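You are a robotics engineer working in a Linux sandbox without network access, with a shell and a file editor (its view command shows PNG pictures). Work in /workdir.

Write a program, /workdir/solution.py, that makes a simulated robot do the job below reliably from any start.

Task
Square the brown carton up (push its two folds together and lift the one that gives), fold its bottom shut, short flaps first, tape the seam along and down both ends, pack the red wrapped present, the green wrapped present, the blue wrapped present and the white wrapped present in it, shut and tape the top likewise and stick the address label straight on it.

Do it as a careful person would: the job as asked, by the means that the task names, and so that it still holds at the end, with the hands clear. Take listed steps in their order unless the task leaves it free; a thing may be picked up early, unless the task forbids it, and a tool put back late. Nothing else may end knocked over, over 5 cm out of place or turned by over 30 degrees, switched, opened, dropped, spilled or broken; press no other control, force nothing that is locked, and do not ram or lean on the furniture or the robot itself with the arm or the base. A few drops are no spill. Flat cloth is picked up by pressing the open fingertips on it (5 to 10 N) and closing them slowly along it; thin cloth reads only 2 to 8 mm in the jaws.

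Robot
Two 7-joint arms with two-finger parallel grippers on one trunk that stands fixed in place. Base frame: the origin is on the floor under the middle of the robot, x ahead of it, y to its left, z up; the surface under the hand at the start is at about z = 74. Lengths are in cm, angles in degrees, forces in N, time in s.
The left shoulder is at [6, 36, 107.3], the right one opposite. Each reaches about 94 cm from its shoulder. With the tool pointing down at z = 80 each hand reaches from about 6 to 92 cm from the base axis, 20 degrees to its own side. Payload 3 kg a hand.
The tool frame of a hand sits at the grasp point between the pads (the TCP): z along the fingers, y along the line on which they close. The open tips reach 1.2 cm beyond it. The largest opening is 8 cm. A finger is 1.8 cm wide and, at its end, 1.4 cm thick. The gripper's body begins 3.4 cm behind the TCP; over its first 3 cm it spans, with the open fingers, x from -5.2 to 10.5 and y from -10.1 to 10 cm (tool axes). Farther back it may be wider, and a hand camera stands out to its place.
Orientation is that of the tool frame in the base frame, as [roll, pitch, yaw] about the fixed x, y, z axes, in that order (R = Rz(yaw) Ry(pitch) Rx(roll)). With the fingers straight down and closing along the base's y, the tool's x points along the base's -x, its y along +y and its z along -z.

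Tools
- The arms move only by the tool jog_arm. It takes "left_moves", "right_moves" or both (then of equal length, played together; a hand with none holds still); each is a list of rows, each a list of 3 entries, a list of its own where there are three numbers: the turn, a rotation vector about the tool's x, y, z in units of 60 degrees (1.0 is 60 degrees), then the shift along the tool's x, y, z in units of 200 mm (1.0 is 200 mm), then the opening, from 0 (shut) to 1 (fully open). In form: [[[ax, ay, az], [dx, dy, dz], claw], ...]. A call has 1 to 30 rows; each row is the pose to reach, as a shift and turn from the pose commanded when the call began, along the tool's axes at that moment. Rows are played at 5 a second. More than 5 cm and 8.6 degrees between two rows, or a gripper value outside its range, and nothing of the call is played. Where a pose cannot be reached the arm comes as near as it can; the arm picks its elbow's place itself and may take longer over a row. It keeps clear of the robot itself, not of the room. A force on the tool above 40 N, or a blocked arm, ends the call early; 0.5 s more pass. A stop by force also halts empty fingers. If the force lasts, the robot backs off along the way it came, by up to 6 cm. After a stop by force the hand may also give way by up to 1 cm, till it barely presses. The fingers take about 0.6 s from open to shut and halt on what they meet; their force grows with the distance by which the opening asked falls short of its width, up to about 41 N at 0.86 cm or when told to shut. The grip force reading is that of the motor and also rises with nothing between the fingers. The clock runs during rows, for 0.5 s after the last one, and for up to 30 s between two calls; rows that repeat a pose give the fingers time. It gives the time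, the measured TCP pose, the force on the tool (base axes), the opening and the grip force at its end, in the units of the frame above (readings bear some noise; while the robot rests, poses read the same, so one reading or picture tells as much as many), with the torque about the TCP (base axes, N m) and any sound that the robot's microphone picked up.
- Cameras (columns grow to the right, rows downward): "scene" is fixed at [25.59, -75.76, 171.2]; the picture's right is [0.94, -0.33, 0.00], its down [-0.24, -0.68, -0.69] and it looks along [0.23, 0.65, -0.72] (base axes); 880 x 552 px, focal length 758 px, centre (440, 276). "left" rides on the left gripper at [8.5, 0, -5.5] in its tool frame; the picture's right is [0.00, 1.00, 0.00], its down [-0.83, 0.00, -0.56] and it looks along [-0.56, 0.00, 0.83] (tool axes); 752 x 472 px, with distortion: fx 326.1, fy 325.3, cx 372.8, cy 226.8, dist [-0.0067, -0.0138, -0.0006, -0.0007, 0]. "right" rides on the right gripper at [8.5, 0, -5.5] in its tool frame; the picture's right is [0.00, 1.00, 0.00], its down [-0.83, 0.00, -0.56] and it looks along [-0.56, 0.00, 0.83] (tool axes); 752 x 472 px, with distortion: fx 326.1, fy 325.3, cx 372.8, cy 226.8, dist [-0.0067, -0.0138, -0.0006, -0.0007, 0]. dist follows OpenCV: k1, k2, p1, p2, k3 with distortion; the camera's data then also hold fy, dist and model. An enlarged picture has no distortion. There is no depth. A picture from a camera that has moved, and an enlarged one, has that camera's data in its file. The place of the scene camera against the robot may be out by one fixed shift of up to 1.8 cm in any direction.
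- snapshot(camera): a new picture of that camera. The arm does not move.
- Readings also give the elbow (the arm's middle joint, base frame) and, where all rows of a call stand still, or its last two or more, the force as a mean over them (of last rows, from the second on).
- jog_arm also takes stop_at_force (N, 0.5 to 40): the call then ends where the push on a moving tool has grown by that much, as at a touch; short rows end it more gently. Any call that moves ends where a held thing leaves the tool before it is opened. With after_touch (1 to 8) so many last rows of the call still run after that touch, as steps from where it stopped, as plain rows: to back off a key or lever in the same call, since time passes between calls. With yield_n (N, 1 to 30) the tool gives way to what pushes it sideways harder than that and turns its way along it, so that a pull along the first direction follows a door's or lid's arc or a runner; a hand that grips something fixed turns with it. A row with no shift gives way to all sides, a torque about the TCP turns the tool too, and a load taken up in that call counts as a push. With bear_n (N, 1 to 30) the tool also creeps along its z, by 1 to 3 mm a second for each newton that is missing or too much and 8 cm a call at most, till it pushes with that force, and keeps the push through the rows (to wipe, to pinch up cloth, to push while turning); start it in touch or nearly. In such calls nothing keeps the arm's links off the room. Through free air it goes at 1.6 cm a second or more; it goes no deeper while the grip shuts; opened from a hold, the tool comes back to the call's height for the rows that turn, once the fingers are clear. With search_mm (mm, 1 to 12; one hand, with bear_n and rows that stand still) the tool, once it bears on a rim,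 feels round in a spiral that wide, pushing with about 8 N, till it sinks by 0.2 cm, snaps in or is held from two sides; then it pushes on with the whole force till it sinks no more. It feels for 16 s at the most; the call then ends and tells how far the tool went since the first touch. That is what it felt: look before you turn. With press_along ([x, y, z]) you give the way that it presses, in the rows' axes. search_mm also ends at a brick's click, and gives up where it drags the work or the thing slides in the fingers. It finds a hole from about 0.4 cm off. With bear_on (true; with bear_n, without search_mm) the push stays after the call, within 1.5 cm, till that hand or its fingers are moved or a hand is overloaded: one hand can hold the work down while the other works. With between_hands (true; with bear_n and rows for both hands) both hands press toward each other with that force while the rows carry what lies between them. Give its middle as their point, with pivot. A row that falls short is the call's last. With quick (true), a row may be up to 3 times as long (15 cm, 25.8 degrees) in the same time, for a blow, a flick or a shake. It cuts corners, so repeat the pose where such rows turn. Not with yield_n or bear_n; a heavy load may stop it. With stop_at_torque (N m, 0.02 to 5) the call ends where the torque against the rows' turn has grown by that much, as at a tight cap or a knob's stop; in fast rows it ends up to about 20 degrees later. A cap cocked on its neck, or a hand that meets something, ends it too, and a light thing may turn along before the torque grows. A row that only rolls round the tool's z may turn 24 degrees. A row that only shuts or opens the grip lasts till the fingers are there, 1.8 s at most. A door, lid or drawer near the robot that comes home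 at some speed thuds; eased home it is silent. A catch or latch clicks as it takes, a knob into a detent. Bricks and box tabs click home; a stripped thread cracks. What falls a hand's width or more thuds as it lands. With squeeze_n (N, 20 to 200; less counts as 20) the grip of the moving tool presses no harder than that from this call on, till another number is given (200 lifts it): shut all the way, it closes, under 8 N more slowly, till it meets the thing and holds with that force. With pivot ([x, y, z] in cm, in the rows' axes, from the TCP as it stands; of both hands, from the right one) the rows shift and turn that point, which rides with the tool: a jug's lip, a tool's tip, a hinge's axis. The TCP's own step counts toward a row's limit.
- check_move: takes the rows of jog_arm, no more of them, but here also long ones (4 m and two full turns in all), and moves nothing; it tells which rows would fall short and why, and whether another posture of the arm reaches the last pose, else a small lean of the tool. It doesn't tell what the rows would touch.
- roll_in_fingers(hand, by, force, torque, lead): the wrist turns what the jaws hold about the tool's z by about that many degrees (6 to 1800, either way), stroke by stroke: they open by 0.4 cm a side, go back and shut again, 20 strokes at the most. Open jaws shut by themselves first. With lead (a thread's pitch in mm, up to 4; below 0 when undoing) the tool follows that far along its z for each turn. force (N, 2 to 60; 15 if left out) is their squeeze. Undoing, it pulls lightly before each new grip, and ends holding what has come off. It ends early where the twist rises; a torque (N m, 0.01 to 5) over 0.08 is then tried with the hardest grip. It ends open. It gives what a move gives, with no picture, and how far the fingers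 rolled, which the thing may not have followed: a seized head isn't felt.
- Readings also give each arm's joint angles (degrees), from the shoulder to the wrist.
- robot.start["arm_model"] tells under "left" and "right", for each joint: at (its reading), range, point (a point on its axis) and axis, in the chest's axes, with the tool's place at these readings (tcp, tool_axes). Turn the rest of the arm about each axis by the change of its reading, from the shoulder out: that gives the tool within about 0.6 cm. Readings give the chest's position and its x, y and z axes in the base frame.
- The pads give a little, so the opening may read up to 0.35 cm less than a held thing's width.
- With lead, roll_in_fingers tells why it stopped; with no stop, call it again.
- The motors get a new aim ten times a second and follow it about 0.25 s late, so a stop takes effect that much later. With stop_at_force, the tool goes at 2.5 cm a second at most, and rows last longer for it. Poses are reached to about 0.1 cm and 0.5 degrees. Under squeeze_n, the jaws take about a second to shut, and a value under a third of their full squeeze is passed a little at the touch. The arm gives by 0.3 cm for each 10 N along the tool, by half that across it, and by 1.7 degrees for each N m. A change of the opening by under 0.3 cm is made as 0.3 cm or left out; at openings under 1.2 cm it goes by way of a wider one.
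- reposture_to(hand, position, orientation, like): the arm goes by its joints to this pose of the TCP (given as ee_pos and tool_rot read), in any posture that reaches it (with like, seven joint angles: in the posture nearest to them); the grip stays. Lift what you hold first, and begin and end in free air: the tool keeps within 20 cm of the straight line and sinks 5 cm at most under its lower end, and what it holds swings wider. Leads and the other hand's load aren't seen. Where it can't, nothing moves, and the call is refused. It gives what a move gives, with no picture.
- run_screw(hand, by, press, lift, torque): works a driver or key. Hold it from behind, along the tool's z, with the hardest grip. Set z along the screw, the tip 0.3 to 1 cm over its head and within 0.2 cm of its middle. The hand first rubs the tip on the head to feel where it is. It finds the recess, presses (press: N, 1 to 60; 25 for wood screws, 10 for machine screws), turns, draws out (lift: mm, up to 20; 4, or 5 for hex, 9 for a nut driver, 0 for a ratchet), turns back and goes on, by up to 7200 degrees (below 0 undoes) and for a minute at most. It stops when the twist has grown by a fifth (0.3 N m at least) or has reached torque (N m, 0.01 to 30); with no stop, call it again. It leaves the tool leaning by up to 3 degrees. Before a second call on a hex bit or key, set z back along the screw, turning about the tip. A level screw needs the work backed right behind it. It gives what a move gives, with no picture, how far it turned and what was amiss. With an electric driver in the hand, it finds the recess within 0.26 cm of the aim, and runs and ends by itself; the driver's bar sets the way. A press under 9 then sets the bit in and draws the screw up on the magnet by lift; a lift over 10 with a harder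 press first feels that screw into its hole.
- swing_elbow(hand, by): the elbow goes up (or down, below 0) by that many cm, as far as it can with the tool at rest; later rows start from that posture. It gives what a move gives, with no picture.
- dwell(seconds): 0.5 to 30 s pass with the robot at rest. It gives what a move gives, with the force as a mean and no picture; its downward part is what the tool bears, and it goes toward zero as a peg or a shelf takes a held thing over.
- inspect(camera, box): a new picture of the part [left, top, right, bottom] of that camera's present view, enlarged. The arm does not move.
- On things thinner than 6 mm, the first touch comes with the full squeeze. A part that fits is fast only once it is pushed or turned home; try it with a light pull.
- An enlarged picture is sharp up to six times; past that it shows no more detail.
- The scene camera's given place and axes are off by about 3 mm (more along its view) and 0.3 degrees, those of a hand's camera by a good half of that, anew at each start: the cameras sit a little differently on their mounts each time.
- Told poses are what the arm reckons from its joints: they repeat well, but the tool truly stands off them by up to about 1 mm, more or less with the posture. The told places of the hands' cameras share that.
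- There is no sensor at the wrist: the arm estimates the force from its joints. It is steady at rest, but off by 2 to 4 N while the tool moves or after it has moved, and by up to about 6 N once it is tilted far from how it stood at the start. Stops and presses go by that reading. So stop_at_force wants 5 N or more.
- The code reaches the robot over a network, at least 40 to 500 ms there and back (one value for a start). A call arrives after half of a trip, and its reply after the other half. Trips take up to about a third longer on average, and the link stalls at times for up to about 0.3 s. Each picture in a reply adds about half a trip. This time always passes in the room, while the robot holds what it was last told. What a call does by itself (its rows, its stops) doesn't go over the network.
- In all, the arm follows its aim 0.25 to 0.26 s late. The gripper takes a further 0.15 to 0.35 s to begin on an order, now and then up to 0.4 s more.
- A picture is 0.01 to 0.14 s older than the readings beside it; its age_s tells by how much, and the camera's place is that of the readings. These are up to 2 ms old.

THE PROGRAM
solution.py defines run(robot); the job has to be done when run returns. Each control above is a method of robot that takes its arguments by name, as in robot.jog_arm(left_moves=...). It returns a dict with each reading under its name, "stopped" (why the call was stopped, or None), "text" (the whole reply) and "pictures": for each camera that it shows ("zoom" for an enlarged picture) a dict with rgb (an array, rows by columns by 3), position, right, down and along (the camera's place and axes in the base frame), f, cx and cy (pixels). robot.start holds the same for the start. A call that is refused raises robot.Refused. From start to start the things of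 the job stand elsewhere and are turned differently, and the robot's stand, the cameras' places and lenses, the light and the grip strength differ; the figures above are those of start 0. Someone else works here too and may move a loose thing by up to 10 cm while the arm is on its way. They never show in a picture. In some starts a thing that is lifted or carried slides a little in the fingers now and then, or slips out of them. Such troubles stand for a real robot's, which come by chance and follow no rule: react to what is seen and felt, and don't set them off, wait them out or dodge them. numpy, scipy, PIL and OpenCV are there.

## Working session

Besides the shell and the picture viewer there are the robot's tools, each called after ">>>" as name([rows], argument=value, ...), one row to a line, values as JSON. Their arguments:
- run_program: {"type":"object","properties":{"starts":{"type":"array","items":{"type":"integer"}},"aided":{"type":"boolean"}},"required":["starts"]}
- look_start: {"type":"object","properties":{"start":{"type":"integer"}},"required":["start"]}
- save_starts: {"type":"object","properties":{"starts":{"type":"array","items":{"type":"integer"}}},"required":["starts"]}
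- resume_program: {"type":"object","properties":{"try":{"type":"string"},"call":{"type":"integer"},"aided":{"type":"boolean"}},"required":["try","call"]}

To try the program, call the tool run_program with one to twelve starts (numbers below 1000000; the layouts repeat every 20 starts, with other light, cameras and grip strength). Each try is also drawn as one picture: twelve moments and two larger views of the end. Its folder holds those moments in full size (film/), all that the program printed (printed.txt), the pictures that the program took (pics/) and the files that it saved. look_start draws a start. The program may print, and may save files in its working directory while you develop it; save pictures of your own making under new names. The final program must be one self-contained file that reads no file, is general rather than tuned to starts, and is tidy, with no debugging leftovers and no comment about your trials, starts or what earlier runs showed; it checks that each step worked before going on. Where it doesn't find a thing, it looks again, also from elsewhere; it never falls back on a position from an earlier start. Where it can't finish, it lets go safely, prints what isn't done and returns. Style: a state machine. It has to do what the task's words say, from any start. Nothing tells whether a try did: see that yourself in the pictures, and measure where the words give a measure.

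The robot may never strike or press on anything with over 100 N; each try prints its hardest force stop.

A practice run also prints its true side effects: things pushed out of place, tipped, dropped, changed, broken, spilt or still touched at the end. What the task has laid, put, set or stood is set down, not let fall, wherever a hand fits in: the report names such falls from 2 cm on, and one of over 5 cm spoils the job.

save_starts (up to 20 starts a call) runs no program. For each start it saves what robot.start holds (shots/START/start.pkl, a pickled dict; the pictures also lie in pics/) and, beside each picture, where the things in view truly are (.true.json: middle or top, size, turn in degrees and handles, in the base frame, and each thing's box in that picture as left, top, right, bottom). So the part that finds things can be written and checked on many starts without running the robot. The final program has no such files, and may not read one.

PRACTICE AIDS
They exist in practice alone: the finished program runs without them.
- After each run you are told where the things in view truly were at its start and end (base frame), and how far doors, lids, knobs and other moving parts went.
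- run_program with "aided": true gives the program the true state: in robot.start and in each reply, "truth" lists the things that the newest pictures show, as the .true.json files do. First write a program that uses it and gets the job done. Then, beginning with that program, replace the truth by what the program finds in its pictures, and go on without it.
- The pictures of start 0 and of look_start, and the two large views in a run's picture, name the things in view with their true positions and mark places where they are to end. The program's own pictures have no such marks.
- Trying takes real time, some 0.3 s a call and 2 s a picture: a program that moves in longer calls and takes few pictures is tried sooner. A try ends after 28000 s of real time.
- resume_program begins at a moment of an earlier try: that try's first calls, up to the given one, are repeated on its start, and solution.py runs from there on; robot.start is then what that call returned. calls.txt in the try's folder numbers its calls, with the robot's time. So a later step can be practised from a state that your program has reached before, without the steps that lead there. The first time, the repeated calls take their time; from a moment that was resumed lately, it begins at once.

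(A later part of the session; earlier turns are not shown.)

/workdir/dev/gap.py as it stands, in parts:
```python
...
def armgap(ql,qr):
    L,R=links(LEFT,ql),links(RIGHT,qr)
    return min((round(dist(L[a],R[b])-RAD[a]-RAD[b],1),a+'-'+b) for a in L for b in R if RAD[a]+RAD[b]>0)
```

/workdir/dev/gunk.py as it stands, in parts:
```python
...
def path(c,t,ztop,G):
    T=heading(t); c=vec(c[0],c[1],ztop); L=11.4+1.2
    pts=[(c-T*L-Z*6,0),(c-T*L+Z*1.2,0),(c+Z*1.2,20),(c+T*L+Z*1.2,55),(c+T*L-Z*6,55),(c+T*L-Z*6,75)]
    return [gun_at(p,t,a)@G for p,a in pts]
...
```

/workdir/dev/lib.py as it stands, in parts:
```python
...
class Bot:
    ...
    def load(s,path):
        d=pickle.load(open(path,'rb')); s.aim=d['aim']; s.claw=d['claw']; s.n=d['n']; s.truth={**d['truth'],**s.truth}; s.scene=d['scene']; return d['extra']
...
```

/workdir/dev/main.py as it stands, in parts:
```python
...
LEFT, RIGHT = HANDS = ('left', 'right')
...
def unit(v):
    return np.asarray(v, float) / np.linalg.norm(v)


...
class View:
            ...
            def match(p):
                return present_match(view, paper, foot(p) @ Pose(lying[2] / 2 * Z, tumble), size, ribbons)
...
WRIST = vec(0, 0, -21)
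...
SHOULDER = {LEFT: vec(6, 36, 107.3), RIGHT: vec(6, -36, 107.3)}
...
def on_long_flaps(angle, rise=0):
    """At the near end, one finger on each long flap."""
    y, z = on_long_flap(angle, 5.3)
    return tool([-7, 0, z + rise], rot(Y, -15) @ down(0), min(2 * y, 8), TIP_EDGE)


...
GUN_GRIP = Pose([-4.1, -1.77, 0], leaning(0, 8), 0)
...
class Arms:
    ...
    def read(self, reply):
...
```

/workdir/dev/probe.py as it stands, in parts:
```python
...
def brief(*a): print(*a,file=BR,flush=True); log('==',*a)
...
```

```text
start 187: the program ran to its end; ended at 831 s after 368 calls; force stops 0; side effects: none; picture: runs/066_start187/film.png
truly, at the start (base frame, cm): brown carton middle [65.4, -2.5, 74.2], turned -116.0 degrees; wrapped present middle [60.7, 30.6, 76.5], turned -101.0 degrees; brown carton inside top [61.4, -0.6, 81.8], turned -116.0 degrees; wrapped present middle [58.2, 20.9, 76.7], turned -108.0 degrees; wrapped present middle [52.5, 32.7, 76.2], turned -106.0 degrees; wrapped present middle [50.1, 23.0, 76.4], turned -99.0 degrees; address label middle [75.4, 19.5, 81.5], turned -90.0 degrees; present board middle [55.4, 26.8, 74.4], turned -104.0 degrees; brown carton back top flap middle [66.8, -19.9, 75.1], turned to 0.0 degrees (shut 90.0, open 0.0); brown carton back wall middle [58.8, -16.0, 75.1], turned to 178.0 degrees (shut 90.0, open 0.0); label feeder middle [78.0, 19.5, 77.7], turned -90.0 degrees; brown carton right top flap middle [64.9, -22.9, 74.4], turned to -0.0 degrees (shut 90.0, open 0.0); brown carton right wall middle [57.3, -19.2, 74.4], turned to 2.0 degrees (shut 90.0, open 0.0); brown carton back bottom flap middle [50.8, -12.1, 75.1], turned to 0.0 degrees (shut 90.0, open 0.0); brown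 carton left bottom flap middle [59.3, 4.4, 74.8], turned to 0.0 degrees (shut 90.0, open 0.0); brown carton right bottom flap middle [49.6, -15.4, 74.4], turned to -0.0 degrees (shut 90.0, open 0.0)
truly, at the end (base frame, cm): brown carton middle [60.1, 0.9, 79.2], turned -9.0 degrees; address label middle [59.5, -2.7, 84.5], turned -99.0 degrees; brown carton left top flap middle [52.0, -5.5, 83.9], turned to 89.9 degrees (shut 90.0, open 0.0); brown carton front top flap middle [59.5, -2.9, 84.3], turned to 90.3 degrees (shut 90.0, open 0.0); brown carton back top flap middle [59.0, -10.6, 84.3], turned to 90.2 degrees (shut 90.0, open 0.0); brown carton left wall middle [48.2, -5.0, 79.2], turned to 87.4 degrees (shut 90.0, open 0.0); brown carton right top flap middle [66.5, -8.1, 83.9], turned to 89.9 degrees (shut 90.0, open 0.0); brown carton back wall middle [58.4, -14.4, 79.2], turned to 92.6 degrees (shut 90.0, open 0.0); present board middle [55.4, 26.8, 74.4], turned -104.0 degrees
truly, parts that move: brown carton back top flap turns from 90 (shut) to 0 (open) degrees: 0 at the start, -124.4 to 90.3 on the way, 90.2 at the end; brown carton back wall turns from 90 (shut) to 0 (open) degrees: 178 at the start, 45 to 178 on the way, 92.6 at the end; brown carton right top flap turns from 90 (shut) to 0 (open) degrees: -0 at the start, -0 to 109.6 on the way, 89.9 at the end; brown carton right wall turns from 90 (shut) to 0 (open) degrees: 2 at the start, 2 to 135 on the way, 87.4 at the end; brown carton back bottom flap turns from 90 (shut) to 0 (open) degrees: 0 at the start, -14.4 to 90.3 on the way, 90 at the end; brown carton left bottom flap turns from 90 (shut) to 0 (open) degrees: 0 at the start, 0 to 119.8 on the way, 89.7 at the end; brown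 carton right bottom flap turns from 90 (shut) to 0 (open) degrees: -0 at the start, -0 to 118.3 on the way, 89.7 at the end; brown carton left wall turns from 90 (shut) to 0 (open) degrees: 2 at the start, 2 to 135 on the way, 87.4 at the end
fold_long_flaps: the left long flap did not follow
All done.

start 188: the program ran to its end; ended at 784 s after 326 calls; force stops 0; side effects: none; picture: runs/066_start188/film.png
truly, at the start (base frame, cm): brown carton middle [51.9, -9.2, 74.2], turned -114.0 degrees; wrapped present middle [37.4, 21.9, 76.5], turned 6.0 degrees; brown carton inside top [47.9, -7.4, 81.8], turned -114.0 degrees; wrapped present middle [47.4, 22.4, 76.7], turned -1.0 degrees; wrapped present middle [37.8, 13.5, 76.2], turned 1.0 degrees; wrapped present middle [47.8, 14.0, 76.4], turned 8.0 degrees; address label middle [65.8, 24.2, 81.5], turned -72.0 degrees; brown carton front top flap middle [60.0, -12.9, 74.2], turned to 0.0 degrees (shut 90.0, open 0.0); brown carton left top flap middle [61.1, -9.5, 74.8], turned to 0.0 degrees (shut 90.0, open 0.0); brown carton back top flap middle [53.8, -26.6, 75.1], turned to 0.0 degrees (shut 90.0, open 0.0); carton leaflet middle [82.5, -14.8, 87.3], turned -77.0 degrees; brown carton left wall middle [53.4, -6.0, 74.8], turned to 2.0 degrees (shut 90.0, open 0.0); brown carton back wall middle [45.8, -22.9, 75.1], turned to 178.0 degrees (shut 90.0, open 0.0); brown carton left bottom flap middle [45.7, -2.5, 74.8], turned to 0.0 degrees (shut 90.0, open 0.0); brown carton front bottom flap middle [43.9, -5.6, 74.2], turned to 0.0 degrees (shut 90.0, open 0.0); brown carton back bottom flap middle [37.7, -19.2, 75.1], turned to 0.0 degrees (shut 90.0, open 0.0)
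truly, at the end (base frame, cm): brown carton middle [43.4, -17.9, 79.2], turned 28.0 degrees; wrapped present middle [45.7, -20.8, 76.2], turned 28.0 degrees; wrapped present middle [49.0, -27.1, 79.1], turned -61.0 degrees; wrapped present middle [45.7, -20.7, 79.7], turned -63.0 degrees; address label middle [65.8, 24.2, 81.5], turned -72.0 degrees; brown carton front top flap middle [44.6, -20.1, 87.3], turned to 39.4 degrees (shut 90.0, open 0.0); brown carton back top flap middle [50.0, -29.1, 87.3], turned to 39.5 degrees (shut 90.0, open 0.0); brown carton left top flap middle [40.7, -27.8, 84.0], turned to 88.5 degrees (shut 90.0, open 0.0); brown carton right top flap middle [53.9, -21.3, 84.0], turned to 88.5 degrees (shut 90.0, open 0.0); brown carton left wall middle [37.4, -29.8, 79.2], turned to 87.4 degrees (shut 90.0, open 0.0); brown carton back wall middle [51.1, -31.2, 79.2], turned to 92.6 degrees (shut 90.0, open 0.0); brown carton right wall middle [57.2, -19.4, 79.2], turned to 87.4 degrees (shut 90.0, open 0.0); brown carton right bottom flap middle [53.9, -21.3, 74.5], turned to 89.7 degrees (shut 90.0, open 0.0); red tape gun middle [52.2, -45.4, 76.9], turned 1.0 degrees; carton leaflet middle [82.5, -14.8, 87.3], turned -77.0 degrees
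truly, parts that move: brown carton front top flap turns from 90 (shut) to 0 (open) degrees: 0 at the start, -125.7 to 90.3 on the way, 39.4 at the end; brown carton left top flap turns from 90 (shut) to 0 (open) degrees: 0 at the start, -0.6 to 121.3 on the way, 88.5 at the end; brown carton back top flap turns from 90 (shut) to 0 (open) degrees: 0 at the start, -125.8 to 90.3 on the way, 39.5 at the end; brown carton left wall turns from 90 (shut) to 0 (open) degrees: 2 at the start, 2 to 135 on the way, 87.4 at the end; brown carton back wall turns from 90 (shut) to 0 (open) degrees: 178 at the start, 45 to 178 on the way, 92.6 at the end; brown carton left bottom flap turns from 90 (shut) to 0 (open) degrees: 0 at the start, 0 to 119 on the way, 89.7 at the end; brown carton front bottom flap turns from 90 (shut) to 0 (open) degrees: 0 at the start, -4 to 90.3 on the way, 90 at the end; brown carton back bottom flap turns from 90 (shut) to 0 (open) degrees: 0 at the start, -14.5 to 90.3 on the way, 90 at the end
tape: stopped in row 18 (right hand): the held thing left the tool
take_gun: right hand out of reach, approached as far as the arm can
letting go: left hand out of reach, approached as far as the arm can
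fetch_gun: left hand out of reach, approached as far as the arm can
fetch_gun: left hand out of reach, approached as far as the arm can
fetch_gun: left hand out of reach, approached as far as the arm can
fetch_gun: left hand out of reach, approached as far as the arm can
fetch_gun: left hand out of reach, approached as far as the arm can
fetch_gun: left hand out of reach, approached as far as the arm can
fetch_gun: left hand out of reach, approached as far as the arm can
fetch_gun: left hand out of reach, approached as far as the arm can
look_again: left hand out of reach, approached as far as the arm can
look_again: left hand out of reach, approached as far as the arm can
look_again: stopped in row 2 (left hand): the arm was blocked (arm near the other arm)
look_again: stopped in row 2 (left hand): the arm was blocked (arm near the other arm)
Not done: tape the top, stick the label on

start 189: the program ran to its end; ended at 752 s after 348 calls; force stops 0; side effects: none; picture: runs/066_start189/film.png
truly, at the start (base frame, cm): brown carton middle [63.3, -9.0, 74.2], turned -108.0 degrees; wrapped present middle [48.6, 24.2, 76.5], turned -6.0 degrees; brown carton inside top [59.0, -7.6, 81.8], turned -108.0 degrees; wrapped present middle [58.5, 22.7, 76.7], turned -13.0 degrees; wrapped present middle [47.3, 15.9, 76.2], turned -11.0 degrees; wrapped present middle [57.2, 14.4, 76.4], turned -4.0 degrees; address label middle [77.8, 20.1, 81.5], turned -79.0 degrees; brown carton back bottom flap middle [50.1, -20.5, 75.1], turned to 0.0 degrees (shut 90.0, open 0.0); brown carton back wall middle [58.6, -23.2, 75.1], turned to 178.0 degrees (shut 90.0, open 0.0); brown carton front bottom flap middle [54.8, -6.2, 74.2], turned to 0.0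 degrees (shut 90.0, open 0.0); brown carton left bottom flap middle [56.3, -3.0, 74.8], turned to 0.0 degrees (shut 90.0, open 0.0); brown carton right bottom flap middle [49.4, -23.9, 74.4], turned to -0.0 degrees (shut 90.0, open 0.0); brown carton left wall middle [64.4, -5.7, 74.8], turned to 2.0 degrees (shut 90.0, open 0.0); brown carton right wall middle [57.4, -26.6, 74.4], turned to 2.0 degrees (shut 90.0, open 0.0); brown carton back top flap middle [67.0, -26.0, 75.1], turned to 0.0 degrees (shut 90.0, open 0.0); brown carton front top flap middle [71.7, -11.8, 74.2], turned to 0.0 degrees (shut 90.0, open 0.0)
truly, at the end (base frame, cm): brown carton middle [52.7, -18.2, 79.2], turned 9.0 degrees; address label middle [53.4, -22.4, 84.5], turned -81.0 degrees; brown carton front top flap middle [53.3, -22.0, 84.3], turned to 90.2 degrees (shut 90.0, open 0.0); brown carton left top flap middle [46.9, -26.7, 83.9], turned to 89.9 degrees (shut 90.0, open 0.0); brown carton back top flap middle [55.1, -29.5, 84.3], turned to 90.1 degrees (shut 90.0, open 0.0); brown carton right top flap middle [61.5, -24.8, 83.9], turned to 89.9 degrees (shut 90.0, open 0.0); brown carton left wall middle [43.1, -27.5, 79.2], turned to 87.4 degrees (shut 90.0, open 0.0); present board middle [52.9, 19.3, 74.4], turned -9.0 degrees
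truly, parts that move: brown carton back bottom flap turns from 90 (shut) to 0 (open) degrees: 0 at the start, -15 to 90.3 on the way, 90 at the end; brown carton back wall turns from 90 (shut) to 0 (open) degrees: 178 at the start, 45.3 to 178 on the way, 92.6 at the end; brown carton front bottom flap turns from 90 (shut) to 0 (open) degrees: 0 at the start, -4.4 to 90.3 on the way, 90 at the end; brown carton left bottom flap turns from 90 (shut) to 0 (open) degrees: 0 at the start, 0 to 116.9 on the way, 89.7 at the end; brown carton right bottom flap turns from 90 (shut) to 0 (open) degrees: -0 at the start, -0 to 123.7 on the way, 89.7 at the end; brown carton left wall turns from 90 (shut) to 0 (open) degrees: 2 at the start, 2 to 134.7 on the way, 87.4 at the end; brown carton right wall turns from 90 (shut) to 0 (open) degrees: 2 at the start, 2 to 134.7 on the way, 87.4 at the end; brown carton back top flap turns from 90 (shut) to 0 (open) degrees: 0 at the start, -124.7 to 90.3 on the way, 90.1 at the end
All done.

start 190: the program ran to its end; ended at 778 s after 346 calls; force stops 0; side effects: none; picture: runs/066_start190/film.png
truly, at the start (base frame, cm): brown carton middle [61.5, -6.0, 74.2], turned -90.0 degrees; wrapped present middle [60.7, 24.4, 76.5], turned -83.0 degrees; brown carton inside top [57.0, -6.0, 81.8], turned -90.0 degrees; wrapped present middle [61.4, 14.4, 76.7], turned -90.0 degrees; wrapped present middle [52.4, 23.8, 76.2], turned -88.0 degrees; wrapped present middle [53.0, 13.9, 76.4], turned -81.0 degrees; address label middle [75.4, 19.5, 81.5], turned -90.0 degrees; present board middle [56.9, 19.1, 74.4], turned -86.0 degrees; label feeder middle [78.0, 19.5, 77.7], turned -90.0 degrees;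 brown carton back wall middle [61.5, -21.0, 75.1], turned to 178.0 degrees (shut 90.0, open 0.0); brown carton back bottom flap middle [52.6, -21.0, 75.1], turned to 0.0 degrees (shut 90.0, open 0.0); brown carton right bottom flap middle [53.0, -24.5, 74.4], turned to -0.0 degrees (shut 90.0, open 0.0); brown carton right wall middle [61.5, -24.5, 74.4], turned to 2.0 degrees (shut 90.0, open 0.0); brown carton back top flap middle [70.4, -21.0, 75.1], turned to 0.0 degrees (shut 90.0, open 0.0); brown carton right top flap middle [70.0, -24.5, 74.4], turned to -0.0 degrees (shut 90.0, open 0.0); brown carton front bottom flap middle [52.6, -6.0, 74.2], turned to 0.0 degrees (shut 90.0, open 0.0)
truly, at the end (base frame, cm): brown carton middle [59.9, -0.2, 79.2], turned 1.0 degrees; address label middle [59.8, -4.1, 84.5], turned -90.0 degrees; brown carton left top flap middle [53.0, -7.8, 83.9], turned to 90.0 degrees (shut 90.0, open 0.0); brown carton front top flap middle [60.0, -4.0, 84.3], turned to 90.3 degrees (shut 90.0, open 0.0); brown carton back top flap middle [60.8, -11.7, 84.3], turned to 90.2 degrees (shut 90.0, open 0.0); brown carton left wall middle [49.2, -8.0, 79.2], turned to 87.4 degrees (shut 90.0, open 0.0); brown carton right top flap middle [67.8, -7.9, 83.9], turned to 90.0 degrees (shut 90.0, open 0.0); brown carton back wall middle [60.9, -15.5, 79.2], turned to 92.6 degrees (shut 90.0, open 0.0); present board middle [56.9, 19.1, 74.4], turned -86.0 degrees
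truly, parts that move: brown carton back wall turns from 90 (shut) to 0 (open) degrees: 178 at the start, 45.4 to 178 on the way, 92.6 at the end; brown carton back bottom flap turns from 90 (shut) to 0 (open) degrees: 0 at the start, -19.3 to 90.3 on the way, 90 at the end; brown carton right bottom flap turns from 90 (shut) to 0 (open) degrees: -0 at the start, -0 to 118.3 on the way, 89.7 at the end; brown carton right wall turns from 90 (shut) to 0 (open) degrees: 2 at the start, 2 to 134.6 on the way, 87.4 at the end; brown carton back top flap turns from 90 (shut) to 0 (open) degrees: 0 at the start, -125.3 to 90.3 on the way, 90.2 at the end; brown carton right top flap turns from 90 (shut) to 0 (open) degrees: -0 at the start, -0 to 117.8 on the way, 90 at the end; brown carton front bottom flap turns from 90 (shut) to 0 (open) degrees: 0 at the start, -5 to 90.3 on the way, 90 at the end; brown carton left wall turns from 90 (shut) to 0 (open) degrees: 2 at the start, 2 to 134.6 on the way, 87.4 at the end
All done.

start 191: the program ran to its end; ended at 778 s after 350 calls; force stops 0; side effects: none; picture: runs/066_start191/film.png
truly, at the start (base frame, cm): brown carton middle [57.1, -8.1, 74.2], turned -91.0 degrees; wrapped present middle [46.5, 19.7, 76.5], turned 93.0 degrees; brown carton inside top [52.7, -8.0, 81.8], turned -91.0 degrees; wrapped present middle [46.6, 29.7, 76.7], turned 86.0 degrees; wrapped present middle [54.9, 19.6, 76.2], turned 88.0 degrees; wrapped present middle [55.0, 29.6, 76.4], turned 95.0 degrees; address label middle [66.6, 20.1, 81.5], turned -94.0 degrees; label feeder middle [69.2, 20.0, 77.7], turned -94.0 degrees; present board middle [50.8, 24.7, 74.4], turned 90.0 degrees; carton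 leaflet middle [85.1, -11.2, 87.3], turned -83.0 degrees; brown carton back top flap middle [65.8, -23.2, 75.1], turned to 0.0 degrees (shut 90.0, open 0.0); brown carton back wall middle [56.9, -23.1, 75.1], turned to 178.0 degrees (shut 90.0, open 0.0); brown carton front top flap middle [66.0, -8.3, 74.2], turned to 0.0 degrees (shut 90.0, open 0.0); brown carton left top flap middle [65.7, -4.7, 74.8], turned to 0.0 degrees (shut 90.0, open 0.0); brown carton left wall middle [57.2, -4.6, 74.8], turned to 2.0 degrees (shut 90.0, open 0.0); brown carton back bottom flap middle [48.0, -22.9, 75.1], turned to 0.0 degrees (shut 90.0, open 0.0)
truly, at the end (base frame, cm): brown carton middle [50.8, -13.7, 79.2], turned 14.0 degrees; address label middle [51.6, -17.5, 84.5], turned -76.0 degrees; brown carton front top flap middle [51.7, -17.4, 84.3], turned to 90.3 degrees (shut 90.0, open 0.0); brown carton left top flap middle [45.8, -22.7, 83.9], turned to 90.0 degrees (shut 90.0, open 0.0); brown carton back top flap middle [54.2, -24.7, 84.3], turned to 90.1 degrees (shut 90.0, open 0.0); brown carton right top flap middle [60.2, -19.5, 83.9], turned to 90.0 degrees (shut 90.0, open 0.0); brown carton left wall middle [42.1, -23.7, 79.2], turned to 87.4 degrees (shut 90.0, open 0.0); present board middle [50.8, 24.7, 74.4], turned 90.0 degrees
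truly, parts that move: brown carton back top flap turns from 90 (shut) to 0 (open) degrees: 0 at the start, -125.6 to 90.3 on the way, 90.1 at the end; brown carton back wall turns from 90 (shut) to 0 (open) degrees: 178 at the start, 45 to 178 on the way, 92.6 at the end; brown carton front top flap turns from 90 (shut) to 0 (open) degrees: 0 at the start, -125.1 to 90.3 on the way, 90.3 at the end; brown carton left top flap turns from 90 (shut) to 0 (open) degrees: 0 at the start, -0.3 to 120.5 on the way, 90 at the end; brown carton left wall turns from 90 (shut) to 0 (open) degrees: 2 at the start, 2 to 135 on the way, 87.4 at the end; brown carton back bottom flap turns from 90 (shut) to 0 (open) degrees: 0 at the start, -20.4 to 90.3 on the way, 90 at the end; brown carton front bottom flap turns from 90 (shut) to 0 (open) degrees: 0 at the start, -4.1 to 90.3 on the way, 90 at the end; brown carton left bottom flap turns from 90 (shut) to 0 (open) degrees: 0 at the start, 0 to 100.4 on the way, 89.7 at the end
All done.
```

```bash
cd /workdir
cat > tools/tr.sh <<'EOF'
#!/bin/bash
# log lines before the n-th TROUBLE of a run: tr.sh run [n] [lines before]
N=$(grep "^TROUBLE" $1/brief.txt | sed -n "${2:-1}p" | cut -d' ' -f2)
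grep "^#" $1/log.txt | grep -B${3:-5} -A${4:-0} -m1 "^$N " | sed 's/the force on the tool passed its limit at//; s/(the readings are from after the stop).*//; s/the force on the tool changed by as much as was asked.*/touch/; s/out of reach, approached as far as the arm can//' | cut -c1-240
EOF
chmod +x tools/tr.sh; for s in 181 186 187; do echo "== $s"; grep -B3 -A3 -m1 TROUBLE runs/066_start$s/brief.txt | grep carton | cut -c1-120; tools/tr.sh runs/066_start$s 1 6; done; echo == 188; sed -n '/TROUBLE/,$p' runs/066_start188/brief.txt | head -16 | cut -c1-200; tools/tr.sh runs/066_start188 2 5 4
```

```text
== 181
 #274 carton [45.2,-25.0,29.3] z84 sh-0 L[-11,1] S[54,56] m0.79 | err [0.1,0.3,0.0] 0.3 th87 [-10,0,51,92]
#261 snapshot right views_across:1285 measure:1291
#262 t540  fold_long_flaps:1470 | l[44.8,-20.6,96.1] F[0,0,1] o8.0 g0 q[36,32,24,92,-15,59,2] | r[53.6,-30.9,96.8] F[-2,1,0] o0.0 g21 q[54,12,-59,126,38,74,-145]
#263 t541  fold_long_flaps:1472 | l[44.9,-20.5,91.2] F[0,0,2] o8.0 g0 q[37,36,23,94,-16,54,4]
#264 t544  fold_long_flaps:1473 | l[45.0,-20.4,84.5] F[0,0,8] o7.79 g0 q[36,40,20,101,-20,35,6]
#265 t545  fold_long_flaps:1474 | r[53.4,-30.7,93.5] F[-1,2,0] o0.0 g20 q[60,9,-60,133,31,57,-138]
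#266 t546  fold_long_flaps:1475 | r[53.5,-30.9,93.0] F[-3,-2,19] o0.0 g20 q[59,10,-59,133,32,56,-140]
#267 t549  fold_long_flaps:1477 | r[52.3,-27.9,92.8] F[2,2,8] o0.87 g0 q[53,13,-54,131,42,66,-146] stopped in row 11 (right hand):  50 N 
== 186
 #302 carton [48.6,-23.4,28.3] z84 sh0 L[40,42] S[90,90] m0.82 | err [0.1,-0.1,0.0] 0.3 th87 [39,40,88,88]
#290 t688  grip_gun:1511 take_gun:1525 | r[54.2,-49.1,76.9] F[-1,1,2] o2.2 g25 q[0,29,-14,131,4,27,-40] armgap 1.6 body-j6
#291 t691  take_gun:1526 | r[58.2,-51.4,85.3] F[-4,1,-6] o2.2 g25 q[-21,55,-4,71,20,113,-46]
#292 t696  carry_gun:1654 run_tape:1670 roller[13.88,-14.8,-6.06]FK[-9,3,-9]M[0.69,-0.24,-0.5] | r[66.8,-29.5,97.0] F[-10,-2,-9] o2.2 g25 q[-13,61,1,63,64,129,39] stopped in row 21 (left hand): the arm was blocked (hand on the other arm); t
#293 t700  carry_gun:1654 put_gun_back:1698 roller[12.18,-32.79,-5.38]FK[-1,3,-7]M[-0.09,0.19,0.15] | r[58.4,-52.3,87.8] F[-2,3,-7] o2.2 g25 q[-22,53,-4,71,20,114,-47]
#294 t706  put_gun_back:1699 tape:1662 | l[42.9,-26.6,95.9] F[-1,-3,-2] o4.86 g0 q[57,39,8,80,-22,64,101] roller[11.81,-30.46,-6.85]FK[1,0,-3]M[-0.17,0.23,0.03] | r[54.7,-50.1,77.3] F[1,1,-3] o2.2 g25 q[-30,29,13,130,-25,29,-21]
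#295 t708  put_gun_back:1701 tape:1662 roller[11.8,-30.51,-7.02]FK[0,0,-1]M[-0.28,-0.02,0.06] | r[54.7,-50.1,77.0] F[0,0,-1] o2.2 g25 q[-31,29,14,130,-24,28,-22] stopped in row 3 (right hand): touch
#296 t709  put_gun_back:1702 tape:1662 roller[11.77,-30.42,-7.19]FK[1,1,2]M[-0.26,-0.09,0.1] | r[54.6,-50.1,76.9] F[0,1,2] o6.0 g0 q[-30,29,13,130,-25,28,-21]
== 187
 #263 carton [59.5,-2.6,0.7] z84 sh-2 L[-12,-5] S[64,51] m0.68 | err [0.2,0.6,0.0] 0.7 th87 [-18,-6,53,58]
 #283 carton [59.4,-6.6,-9.6] z84 sh-2 L[24,37] S[69,53] m0.68 | err [0.2,0.6,0.0] 0.4 th87 [14,39,88,88]
#269 t585  fold_long_flaps:1477 | r[62.4,-6.2,90.8] F[-1,1,2] o0.0 g22 q[17,25,7,114,52,40,-109]
#270 t587  fold_long_flaps:1478 | l[58.8,3.5,96.2] F[2,0,-1] o8.02 g0 q[-2,20,34,114,-6,45,-55]
#271 t591  fold_long_flaps:1479 | l[58.9,3.5,96.2] F[1,0,0] o0.0 g0 q[-2,21,34,114,-6,45,-55]
#272 t593  fold_long_flaps:1481 | l[56.7,7.7,93.2] F[1,-1,0] o0.0 g0 q[-13,17,40,127,13,31,-75]
#273 t594  fold_long_flaps:1482 | l[56.7,7.7,92.4] F[-2,3,9] o0.0 g0 q[-13,18,40,127,13,30,-75]
#274 t598  fold_long_flaps:1483 | r[62.3,-3.9,85.8] F[-1,1,9] o0.0 g21 q[6,35,17,111,74,44,-134]
#275 t604  fold_long_flaps:1484 | l[56.9,-1.1,87.7] F[0,1,2] o0.0 g0 q[-25,47,59,124,25,11,-96] stopped in row 25 (left hand): touch
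== 188
TROUBLE #130 tape stopped in row 18 (right hand): the held thing left the tool
>look_again #135 t340 
>fetch_gun #135 t340 
 #144 fallen [52.2,-45.4,77.3] x[1.0,0.01,0.0] z[0.0,-0.04,1.0] true ([52.2, -45.4, 76.9], 1.0, 0) [140, 142, 144] 3s
>look_again #144 t356 
 #147 carton [53.1,-16.4,18.7] z91 sh4 L[93,90] S[89,90] m0.85 | err [0.3,0.1,0.0] 0.7 th88 [90,90,90,90]
>check_taped #147 t364 
 #150 carton [53.1,-16.4,18.7] z91 sh4 L[95,89] S[89,90] m0.84 | err [0.3,0.1,0.0] 0.7 th88 [90,90,90,90]
>turn_over #150 t367 
#154 ['turn_over:1724'] r[11,-17,1]
#155 ['turn_over:1727'] r[12,-16,-2]
#158 ['turn_over:1730'] r[4,-18,7]
 #163 carton [53.6,-16.1,19.6] z84 sh-2 L[0,2] S[4,-2] m0.87 | err [0.3,0.1,0.0] 0.6 th87 [0,1,-1,1]
>open_long_flaps #163 t405 
 #170 carton [53.5,-16.0,19.4] z84 sh-3 L[-65,-66] S[3,-2] m0.81 | err [0.4,0.1,0.0] 0.4 th87 [-65,-65,-1,1]
>pack #170 t422 
#304 t738  hold_flaps_shut:1498 | l[41.8,-27.6,86.0] F[2,-1,8] o4.76 g0 q[61,47,3,80,-21,55,104]
#305 snapshot right hold_flaps_shut:1499
#306 t745  take_gun:1517 | r[47.2,-47.2,92.9] F[1,0,0] o8.0 g0 q[-68,-11,54,150,15,37,-27] armgap 1.3 j7-j6
#307 snapshot right take_gun:1518
#308 t748  grip_gun:1507 take_gun:1525 | r[49.0,-47.3,82.3] F[1,0,-1] o6.0 g0 q[-134,-27,124,140,36,38,-40] armgap -3.4 j7-fore
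#309 t751  grip_gun:1508 take_gun:1525 | r[48.6,-47.3,79.5] F[1,-1,0] o6.0 g0 q[-138,-31,130,140,42,36,-44] right hand :row 7 (row 7: the arm would meet the other arm; short by 0.6 cm and 0.0 degrees) armgap -5.0 j7-fore
#310 t752  let_go:2002 | l[41.8,-27.6,85.9] F[0,0,8] o4.8 g0 q[61,47,4,80,-21,55,104] left hand :row 1 (row 1: the arm would meet the other arm; short by 3.0 cm and 0.0 degrees) armgap -5.0 j7-fore
#311 t755  let_go:2002 | r[49.5,-47.3,85.4] F[1,-2,-1] o6.0 g0 q[-128,-24,117,140,30,41,-36] armgap -1.9 j7-fore
#312 t758  let_go:2002 | r[49.4,-47.2,96.0] F[1,1,-1] o6.0 g0 q[-91,-16,77,139,17,54,-28]
#313 t762  let_go:2002 | l[40.4,-28.2,91.4] F[1,0,2] o4.8 g0 q[62,42,4,80,-20,61,103] armgap 0.2 j7-fore
```

```bash
cd /workdir/dev; cat > /tmp/a.py <<'EOF'
import sys,glob,pickle,re; sys.path.insert(0,'/workdir/dev')
from main import *
from gap import armgap
R=[]
for run in sorted(glob.glob('/workdir/runs/06[456]_*')):
    L=open(run+'/log.txt').read().split('\n'); q={}; G={}
    for l in L:
        m=re.match(r'#(\d+) t',l)
        if not m: continue
        for h,v in re.findall(r'\| ([lr])\[.*?q\[(.*?)\]',l): q[h]=np.array(v.split(','),float)
        if ('take_gun' in l or 'run_tape' in l) and len(q)==2: G[int(m.group(1))]=armgap(q['l'],q['r'])
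    for f in sorted(glob.glob(run+'/state_*.pkl'),key=lambda f:int(f.split('_')[-2])):
        d=pickle.load(open(f,'rb'))
        if d['state']=='take_gun' and d['job']['scene'].gun:
            j=d['job']; F=j['carton'].frame; g=j['scene'].gun; w=F@on_long_flaps(90)@WRIST
            to=unit((g@GUN_GRIP@WRIST-SHOULDER[RIGHT])*(1,1,0)); dd=np.cross(to,w-SHOULDER[RIGHT])[2]
            gs=[(G[n][0],n-d['n'],G[n][1]) for n in G if d['n']<n<d['n']+22]
            if gs: R.append((w[1],'%s %s[%.0f,%.0f,%.0f] wrist[%.0f,%.0f] d%.0f gun%s'%(run[-3:],'B' if F.p[2]>88 else 'T',*F.p[:2],F.yaw,*w[:2],dd,g.p[:2].round()),'gap %.1f +%d %s'%min(gs)))
for r in sorted(R)[:26]: print(*r[1:])
EOF
python3 /tmp/a.py
```

```text
166 T[46,-26,28] wrist[36,-31] d11 gun[ 57. -46.] gap 0.7 +4 j7-fore
176 T[46,-26,28] wrist[36,-31] d11 gun[ 59. -45.] gap -2.2 +6 j7-fore
176 T[46,-26,28] wrist[36,-31] d11 gun[ 58. -45.] gap -2.0 +5 j7-fore
181 T[43,-25,30] wrist[33,-31] d11 gun[ 56. -46.] gap -2.1 +4 j7-fore
188 T[47,-24,27] wrist[36,-30] d14 gun[ 52. -45.] gap -5.0 +4 j7-fore
186 T[48,-24,27] wrist[38,-29] d14 gun[ 57. -46.] gap 1.2 +5 body-j6
186 T[48,-23,27] wrist[38,-29] d14 gun[ 57. -46.] gap 1.8 +9 j7-fore
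169 T[54,-26,11] wrist[42,-28] d15 gun[ 60. -46.] gap -0.8 +5 j7-fore
169 T[54,-26,11] wrist[42,-28] d16 gun[ 60. -46.] gap -1.0 +5 body-j6
189 T[54,-26,8] wrist[42,-27] d17 gun[ 60. -46.] gap 0.6 +5 body-j6
145 T[48,-23,20] wrist[37,-27] d14 gun[ 61. -43.] gap 2.4 +5 j7-fore
165 T[52,-23,14] wrist[41,-26] d16 gun[ 61. -43.] gap 1.7 +6 body-j6
168 T[52,-23,11] wrist[40,-25] d20 gun[ 47. -45.] gap 2.8 +5 body-j6
185 T[52,-23,11] wrist[40,-25] d16 gun[ 61. -43.] gap 3.4 +5 body-j6
168 T[52,-23,10] wrist[40,-25] d18 gun[ 51. -44.] gap 2.8 +5 body-j6
146 T[50,-21,17] wrist[39,-25] d18 gun[ 57. -46.] gap 2.5 +6 body-j6
146 T[50,-21,17] wrist[39,-25] d18 gun[ 59. -46.] gap 3.6 +18 j7-body
149 T[54,-23,9] wrist[42,-24] d19 gun[ 60. -46.] gap 3.1 +5 body-j6
191 T[52,-21,13] wrist[41,-24] d18 gun[ 55. -43.] gap 3.8 +5 body-j6
166 B[54,-20,17] wrist[42,-23] d21 gun[ 58. -46.] gap 3.8 +18 j7-body
144 B[52,-18,24] wrist[41,-23] d21 gun[ 61. -48.] gap 2.2 +9 j7-fore
144 B[51,-18,22] wrist[40,-23] d21 gun[ 61. -48.] gap 3.6 +9 j7-fore
161 T[50,-22,4] wrist[38,-23] d20 gun[ 56. -46.] gap 5.5 +4 body-j6
161 T[49,-22,4] wrist[38,-23] d19 gun[ 54. -43.] gap 1.2 +5 body-j6
164 B[54,-17,21] wrist[43,-21] d23 gun[ 60. -47.] gap 4.0 +18 j7-body
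151 T[47,-15,27] wrist[36,-21] d20 gun[ 56. -43.] gap 3.4 +18 j7-body
```

```bash
cd /workdir; grep "^#29[5-9] \|^#30[0-3] \|^#31[4-7] \|^#32[4-6] " runs/066_start188/log.txt | sed 's/out of reach, approached as far as the arm can//' | cut -c1-260; grep "^#25[0-9] \|^#26[01] " runs/066_start181/brief.txt | cut -c1-150;  grep " carton \[" runs/066_start181/brief.txt | sed -n '12,22p' | cut -c1-120;  grep " carton \[" runs/066_start187/brief.txt | sed -n '12,22p' | cut -c1-120
```

```text
#295 t706  fold_long_flaps:1484 | l[44.1,-24.4,85.8] F[1,1,8] o0.0 g0 q[101,51,-45,102,147,24,-117]
#296 t716 dwe fold_long_flaps:1485
#297 t720  fold_long_flaps:1486 | l[42.8,-21.8,94.4] F[1,1,-2] o0.0 g0 q[97,32,-36,110,106,11,-91] | r[51.8,-26.9,94.4] F[1,-2,-1] o0.0 g22 q[11,11,-14,127,42,75,-144]
#298 t723  views_across:1283 measure:1291 | l[41.8,-12.5,111.9] F[1,1,0] o8.0 g0 q[116,21,-72,101,20,74,-25] | r[41.8,-36.2,112.0] F[1,0,-1] o8.0 g0 q[-1,-36,0,146,0,70,-65]
#299 t727 rep views_across:1284 measure:1291 | l[41.8,-12.6,112.0] F[1,0,0] o8.0 g0 q[37,9,18,101,-3,71,-9]
#300 snapshot left views_across:1285 measure:1291
#301 snapshot right views_across:1285 measure:1291
#302 t733  hold_flaps_shut:1495 | l[41.8,-27.5,95.4] F[1,-1,-1] o8.0 g0 q[60,40,4,78,-20,64,101] | r[58.6,-41.3,103.9] F[0,0,0] o8.0 g0 q[5,-1,-11,125,0,56,-123] armgap 1.9 j7-fore
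#303 t734  hold_flaps_shut:1497 | l[41.7,-27.5,92.0] F[1,0,0] o8.0 g0 q[61,42,4,80,-20,60,102]
#314 t763  let_go:2002 | l[40.4,-28.3,95.6] F[0,-1,-2] o4.81 g0 q[62,40,4,78,-20,65,102] armgap -2.4 j7-fore
#315 t765  overview:1277 see_fallen_gun:1533 | l[40.5,-28.0,95.6] F[0,-1,0] o5.11 g0 q[62,39,4,78,-20,65,102] | r[49.6,-45.8,97.4] F[0,0,-1] o6.0 g0 q[-87,-19,74,138,19,57,-27] left hand :row 2 (row 2: the arm would meet the other arm; short by 3.1 cm and 3.0 
#316 t767  overview:1277 see_fallen_gun:1533 | l[40.6,-27.5,96.2] F[2,-1,1] o5.11 g0 q[61,38,5,80,-19,64,100] | r[49.6,-44.6,98.8] F[1,0,0] o6.0 g0 q[-83,-21,71,137,20,61,-27] left hand :row 2 (row 2: the arm would meet the other arm; short by 2.8 cm and 3.0 d
#317 t769  overview:1277 see_fallen_gun:1533 | l[40.9,-26.6,96.6] F[1,-2,0] o5.11 g0 q[60,36,5,82,-18,64,100] | r[49.7,-43.3,100.1] F[1,-1,0] o6.0 g0 q[-81,-22,69,136,21,64,-26] left hand :row 2 (row 2: the arm would meet the other arm; short by 2.4 cm and 2.0
#324 t781  views_across:1283 measure:1291 | l[42.1,-22.4,98.8] F[1,0,1] o6.01 g0 q[55,29,7,91,-14,62,90] | r[49.0,-37.7,106.5] F[0,0,0] o6.6 g0 q[-74,-36,64,132,28,78,-35] left hand :row 2 (row 2: the arm would meet the other arm; short by 1.5 cm and 8.0 degre
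#325 t782  views_across:1283 measure:1291 | l[42.1,-22.4,98.8] F[2,-1,1] o6.04 g0 q[55,29,7,91,-14,62,90] | r[49.0,-37.7,106.5] F[1,0,0] o6.6 g0 q[-74,-35,64,132,28,78,-35] stopped in row 2 (left hand): the arm was blocked (arm near the other arm); the command
#326 t784  views_across:1283 measure:1291 | l[42.1,-22.4,98.8] F[2,-1,0] o6.04 g0 q[55,29,7,91,-14,62,90] | r[49.0,-37.7,106.5] F[1,0,0] o6.6 g0 q[-74,-35,64,132,28,78,-35] stopped in row 2 (left hand): the arm was blocked (arm near the other arm); the command
 #182 carton [52.2,-11.8,24.5] z84 sh-2 L[-65,-66] S[2,-2] m0.94 | err [0.5,0.6,0.0] -0.5 th87 [-64,-64,0,1]
 #188 carton [52.2,-12.1,24.9] z84 sh-3 L[-65,-68] S[2,-2] m0.81 | err [0.3,0.3,0.0] -0.1 th87 [-64,-64,0,1]
 #201 carton [52.1,-11.8,24.3] z84 sh-2 L[-65,-66] S[1,0] m0.89 | err [0.4,0.6,0.0] -0.7 th87 [-64,-64,0,1]
 #207 carton [52.2,-12.1,24.8] z84 sh-3 L[-65,-65] S[3,-2] m0.79 | err [0.4,0.3,0.0] -0.2 th87 [-64,-64,0,1]
 #223 carton [52.1,-11.9,24.4] z84 sh-2 L[-65,-66] S[1,0] m0.93 | err [0.4,0.6,0.0] -0.6 th87 [-64,-64,0,1]
 #229 carton [52.2,-12.1,24.9] z84 sh-2 L[-65,-65] S[3,-2] m0.80 | err [0.4,0.3,0.0] -0.1 th87 [-64,-64,0,1]
 #236 carton [52.2,-12.2,25.0] z84 sh-3 L[-8,-4] S[2,-2] m0.86 | err [0.2,0.3,0.0] 0.0 th87 [-10,-4,0,1]
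 #244 carton [47.3,-24.2,89.3] z84 sh-3 L[-10,-4] S[3,0] m0.89 | err [0.4,-0.0,0.0] -0.7 th87 [-10,-4,0,1]
 #253 carton [47.5,-23.7,88.7] z84 sh-1 L[-11,-4] S[52,54] m0.86 | err [0.4,-0.1,0.0] -0.3 th87 [-10,-4,51,52]
 #261 carton [46.9,-24.4,28.5] z84 sh0 L[-8,-2] S[54,56] m0.81 | err [0.1,0.3,0.0] 0.5 th87 [-10,-4,51,52]
 #274 carton [45.2,-25.0,29.3] z84 sh-0 L[-11,1] S[54,56] m0.79 | err [0.1,0.3,0.0] 0.3 th87 [-10,0,51,92]
 #180 carton [62.5,-8.1,3.1] z84 sh-1 L[-64,-65] S[2,-1] m0.97 | err [0.3,0.7,0.0] 0.1 th87 [-64,-64,-1,1]
 #186 carton [62.7,-8.5,3.1] z84 sh-3 L[-60,-64] S[8,-3] m0.73 | err [0.4,0.3,0.0] 0.1 th87 [-64,-64,-1,1]
 #199 carton [62.6,-8.1,3.1] z84 sh-1 L[-60,-65] S[1,-1] m0.97 | err [0.3,0.7,0.0] 0.1 th87 [-64,-64,-1,1]
 #205 carton [62.7,-8.5,3.1] z84 sh-3 L[-60,-64] S[8,-3] m0.73 | err [0.4,0.3,0.0] 0.1 th87 [-64,-64,-1,1]
 #218 carton [62.6,-8.1,3.0] z84 sh-1 L[-64,-65] S[1,-1] m0.97 | err [0.3,0.7,0.0] 0.0 th87 [-64,-64,-1,1]
 #224 carton [62.7,-8.5,3.1] z84 sh-3 L[-60,-64] S[8,-3] m0.74 | err [0.4,0.3,0.0] 0.1 th87 [-64,-64,-1,1]
 #231 carton [62.6,-8.2,3.8] z84 sh-2 L[-2,-5] S[8,-3] m0.64 | err [0.4,0.5,0.0] 0.8 th87 [-9,-6,-1,1]
 #238 carton [62.7,-8.2,4.0] z84 sh-2 L[-12,-8] S[8,-3] m0.64 | err [0.4,0.5,0.0] 1.0 th87 [-17,-8,-1,1]
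 #246 carton [60.3,-2.8,90.2] z84 sh-1 L[-11,-8] S[8,0] m0.72 | err [0.5,0.8,0.0] 0.2 th87 [-17,-6,-1,1]
 #255 carton [60.7,-2.1,90.1] z84 sh-1 L[-14,-6] S[58,51] m0.70 | err [0.6,0.4,0.0] 1.1 th87 [-18,-6,53,58]
 #263 carton [59.5,-2.6,0.7] z84 sh-2 L[-12,-5] S[64,51] m0.68 | err [0.2,0.6,0.0] 0.7 th87 [-18,-6,53,58]
```

```bash
cd /workdir; for r in runs/066_*; do n=$(grep -n "fold_short_flaps:" $r/log.txt | grep "^[0-9]*:#[0-9]* t[0-9]*  fold_short" | awk 'NR%5==3' | tail -1 | cut -d: -f1); echo -n "${r: -3} "; sed -n ${n}p $r/log.txt | sed 's/ q\[[^]]*\]//g; s/ o0.0 g[0-9]*//g; s/the force on the tool changed.*/touch/; s/fold_short_flaps:[0-9]*//' | tr '\n' ' '; grep -A6 "^>fold_short" $r/brief.txt | grep "z84" | grep "S\[[4-9][0-9]" | head -1 | sed 's/.*L\[/L[/; s/m0.*th/th/'; done
```

```text
180 #262 t584   | l[54.3,19.4,88.9] F[-1,-3,1] o0.03 g0 | r[54.5,-10.8,89.1] F[1,1,0] L[-6,-8] S[62,62] th87 [-6,-7,60,60]
181 #246 t506   | l[43.7,-9.1,88.9] F[-1,0,1] | r[43.5,-39.4,88.9] F[-1,1,0] L[-11,-4] S[52,54] th87 [-10,-4,51,52]
182 #249 t533   | l[50.8,12.5,89.0] F[0,0,0] | r[51.0,-17.6,89.0] F[0,0,1] L[-12,-6] S[57,51] th87 [-12,-8,51,54]
183 #242 t495   | l[56.2,15.9,88.8] F[1,-2,2] o0.08 g0 | r[56.3,-14.3,88.9] F[0,2,1] L[-6,-5] S[57,54] th87 [-6,-5,53,55]
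184 #259 t540   | l[46.2,0.2,89.0] F[1,2,-1] | r[46.5,-30.2,88.9] F[0,0,1] L[-10,-5] S[62,63] th88 [-9,-7,60,61]
185 #245 t497   | l[48.5,-7.6,88.9] F[0,-1,-2] | r[48.9,-38.0,89.0] F[-1,-1,0] L[-10,-5] S[60,63] th87 [-8,-7,61,61]
186 #247 t572   | l[45.1,-7.8,89.0] F[-1,1,3] | r[45.0,-38.2,89.0] F[-2,0,-1] L[-6,-5] S[62,64] th88 [-6,-6,62,62]
187 #248 t538   | l[56.5,12.4,89.0] F[0,0,1] | r[56.6,-18.1,89.0] F[-1,0,-1] L[-14,-6] S[58,51] th87 [-18,-6,53,58]
188 #268 t633   | l[44.0,-9.0,88.9] F[1,1,-1] o0.01 g0 | r[44.0,-39.4,89.0] F[0,0,0] L[-8,-5] S[60,64] th87 [-8,-5,63,61]
189 #244 t504   | l[51.2,-10.4,89.0] F[1,0,0] | r[51.5,-40.9,89.0] F[0,0,0] L[-11,-4] S[60,64] th87 [-9,-5,61,60]
190 #242 t524   | l[57.2,8.0,89.0] F[0,-2,2] | r[56.9,-22.5,88.9] F[0,0,1] L[-6,-5] S[64,60] th88 [-8,-7,61,60]
191 #241 t520   | l[49.8,-5.4,89.0] F[0,1,1] | r[49.6,-36.0,89.0] F[0,-3,-1] L[-8,-5] S[60,63] th87 [-8,-8,61,61]
```

```bash
cd /workdir; for s in 181 182 183 187 185; do grep "  fold_short_flaps" runs/066_start$s/log.txt | tail -3 | head -1 | sed 's/ q\[[^]]*\]//g; s/ o0.0 g[0-9]*//g; s/the force on the tool changed.*/touch/; s/fold_short_flaps:[0-9]*//'; grep "^>raise_long" runs/066_start$s/brief.txt | head -1 | cut -c1-200; done
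```

```text
#248 t514   | l[43.7,-18.0,85.1] F[-2,-1,4] | r[43.7,-30.3,85.2] F[-2,2,6] stopped in row 15 (right hand): touch
>raise_long_flaps #229 t470 r[-0.1,-3.4,2.1]t0 g[-0.1,3.5,2.3]t0 b[-0.2,-3.7,5.2]t0 w[-0.1,3.8,5.8]t0
#251 t541   | l[50.8,3.8,84.8] F[0,-1,3] | r[51.0,-8.6,85.3] F[0,-3,9] stopped in row 16 (right hand): touch
>raise_long_flaps #225 t485 r[-0.2,-3.4,2.1]t0 g[-0.0,3.8,2.3]t0 b[-0.1,-3.4,5.2]t0 w[-0.1,3.9,5.8]t0
#244 t503   | l[56.3,7.1,84.6] F[-1,-1,5] | r[56.3,-5.4,85.1] F[1,1,3] stopped in row 16 (right hand): touch
>raise_long_flaps #224 t455 r[0.1,-3.5,2.1]t0 g[-0.0,3.7,2.3]t0 b[0.2,-3.4,5.2]t0 w[0.2,3.7,5.8]t0
#250 t547   | l[56.5,3.6,84.4] F[-1,1,2] | r[56.6,-9.2,85.0] F[-2,1,4] stopped in row 17 (right hand): touch
>raise_long_flaps #224 t489 r[-0.2,-3.4,2.1]t0 g[-0.1,3.7,2.2]t0 b[-0.1,-3.5,5.2]t0 w[-0.0,3.6,5.7]t0
#247 t505   | l[48.6,-15.9,83.7] F[0,-6,0] | r[48.8,-29.7,83.7] F[1,3,1]
>raise_long_flaps #227 t459 r[-0.0,-3.4,2.1]t0 g[0.0,3.7,2.3]t0 b[0.1,-3.5,5.2]t0 w[-0.0,3.6,5.8]t0
```

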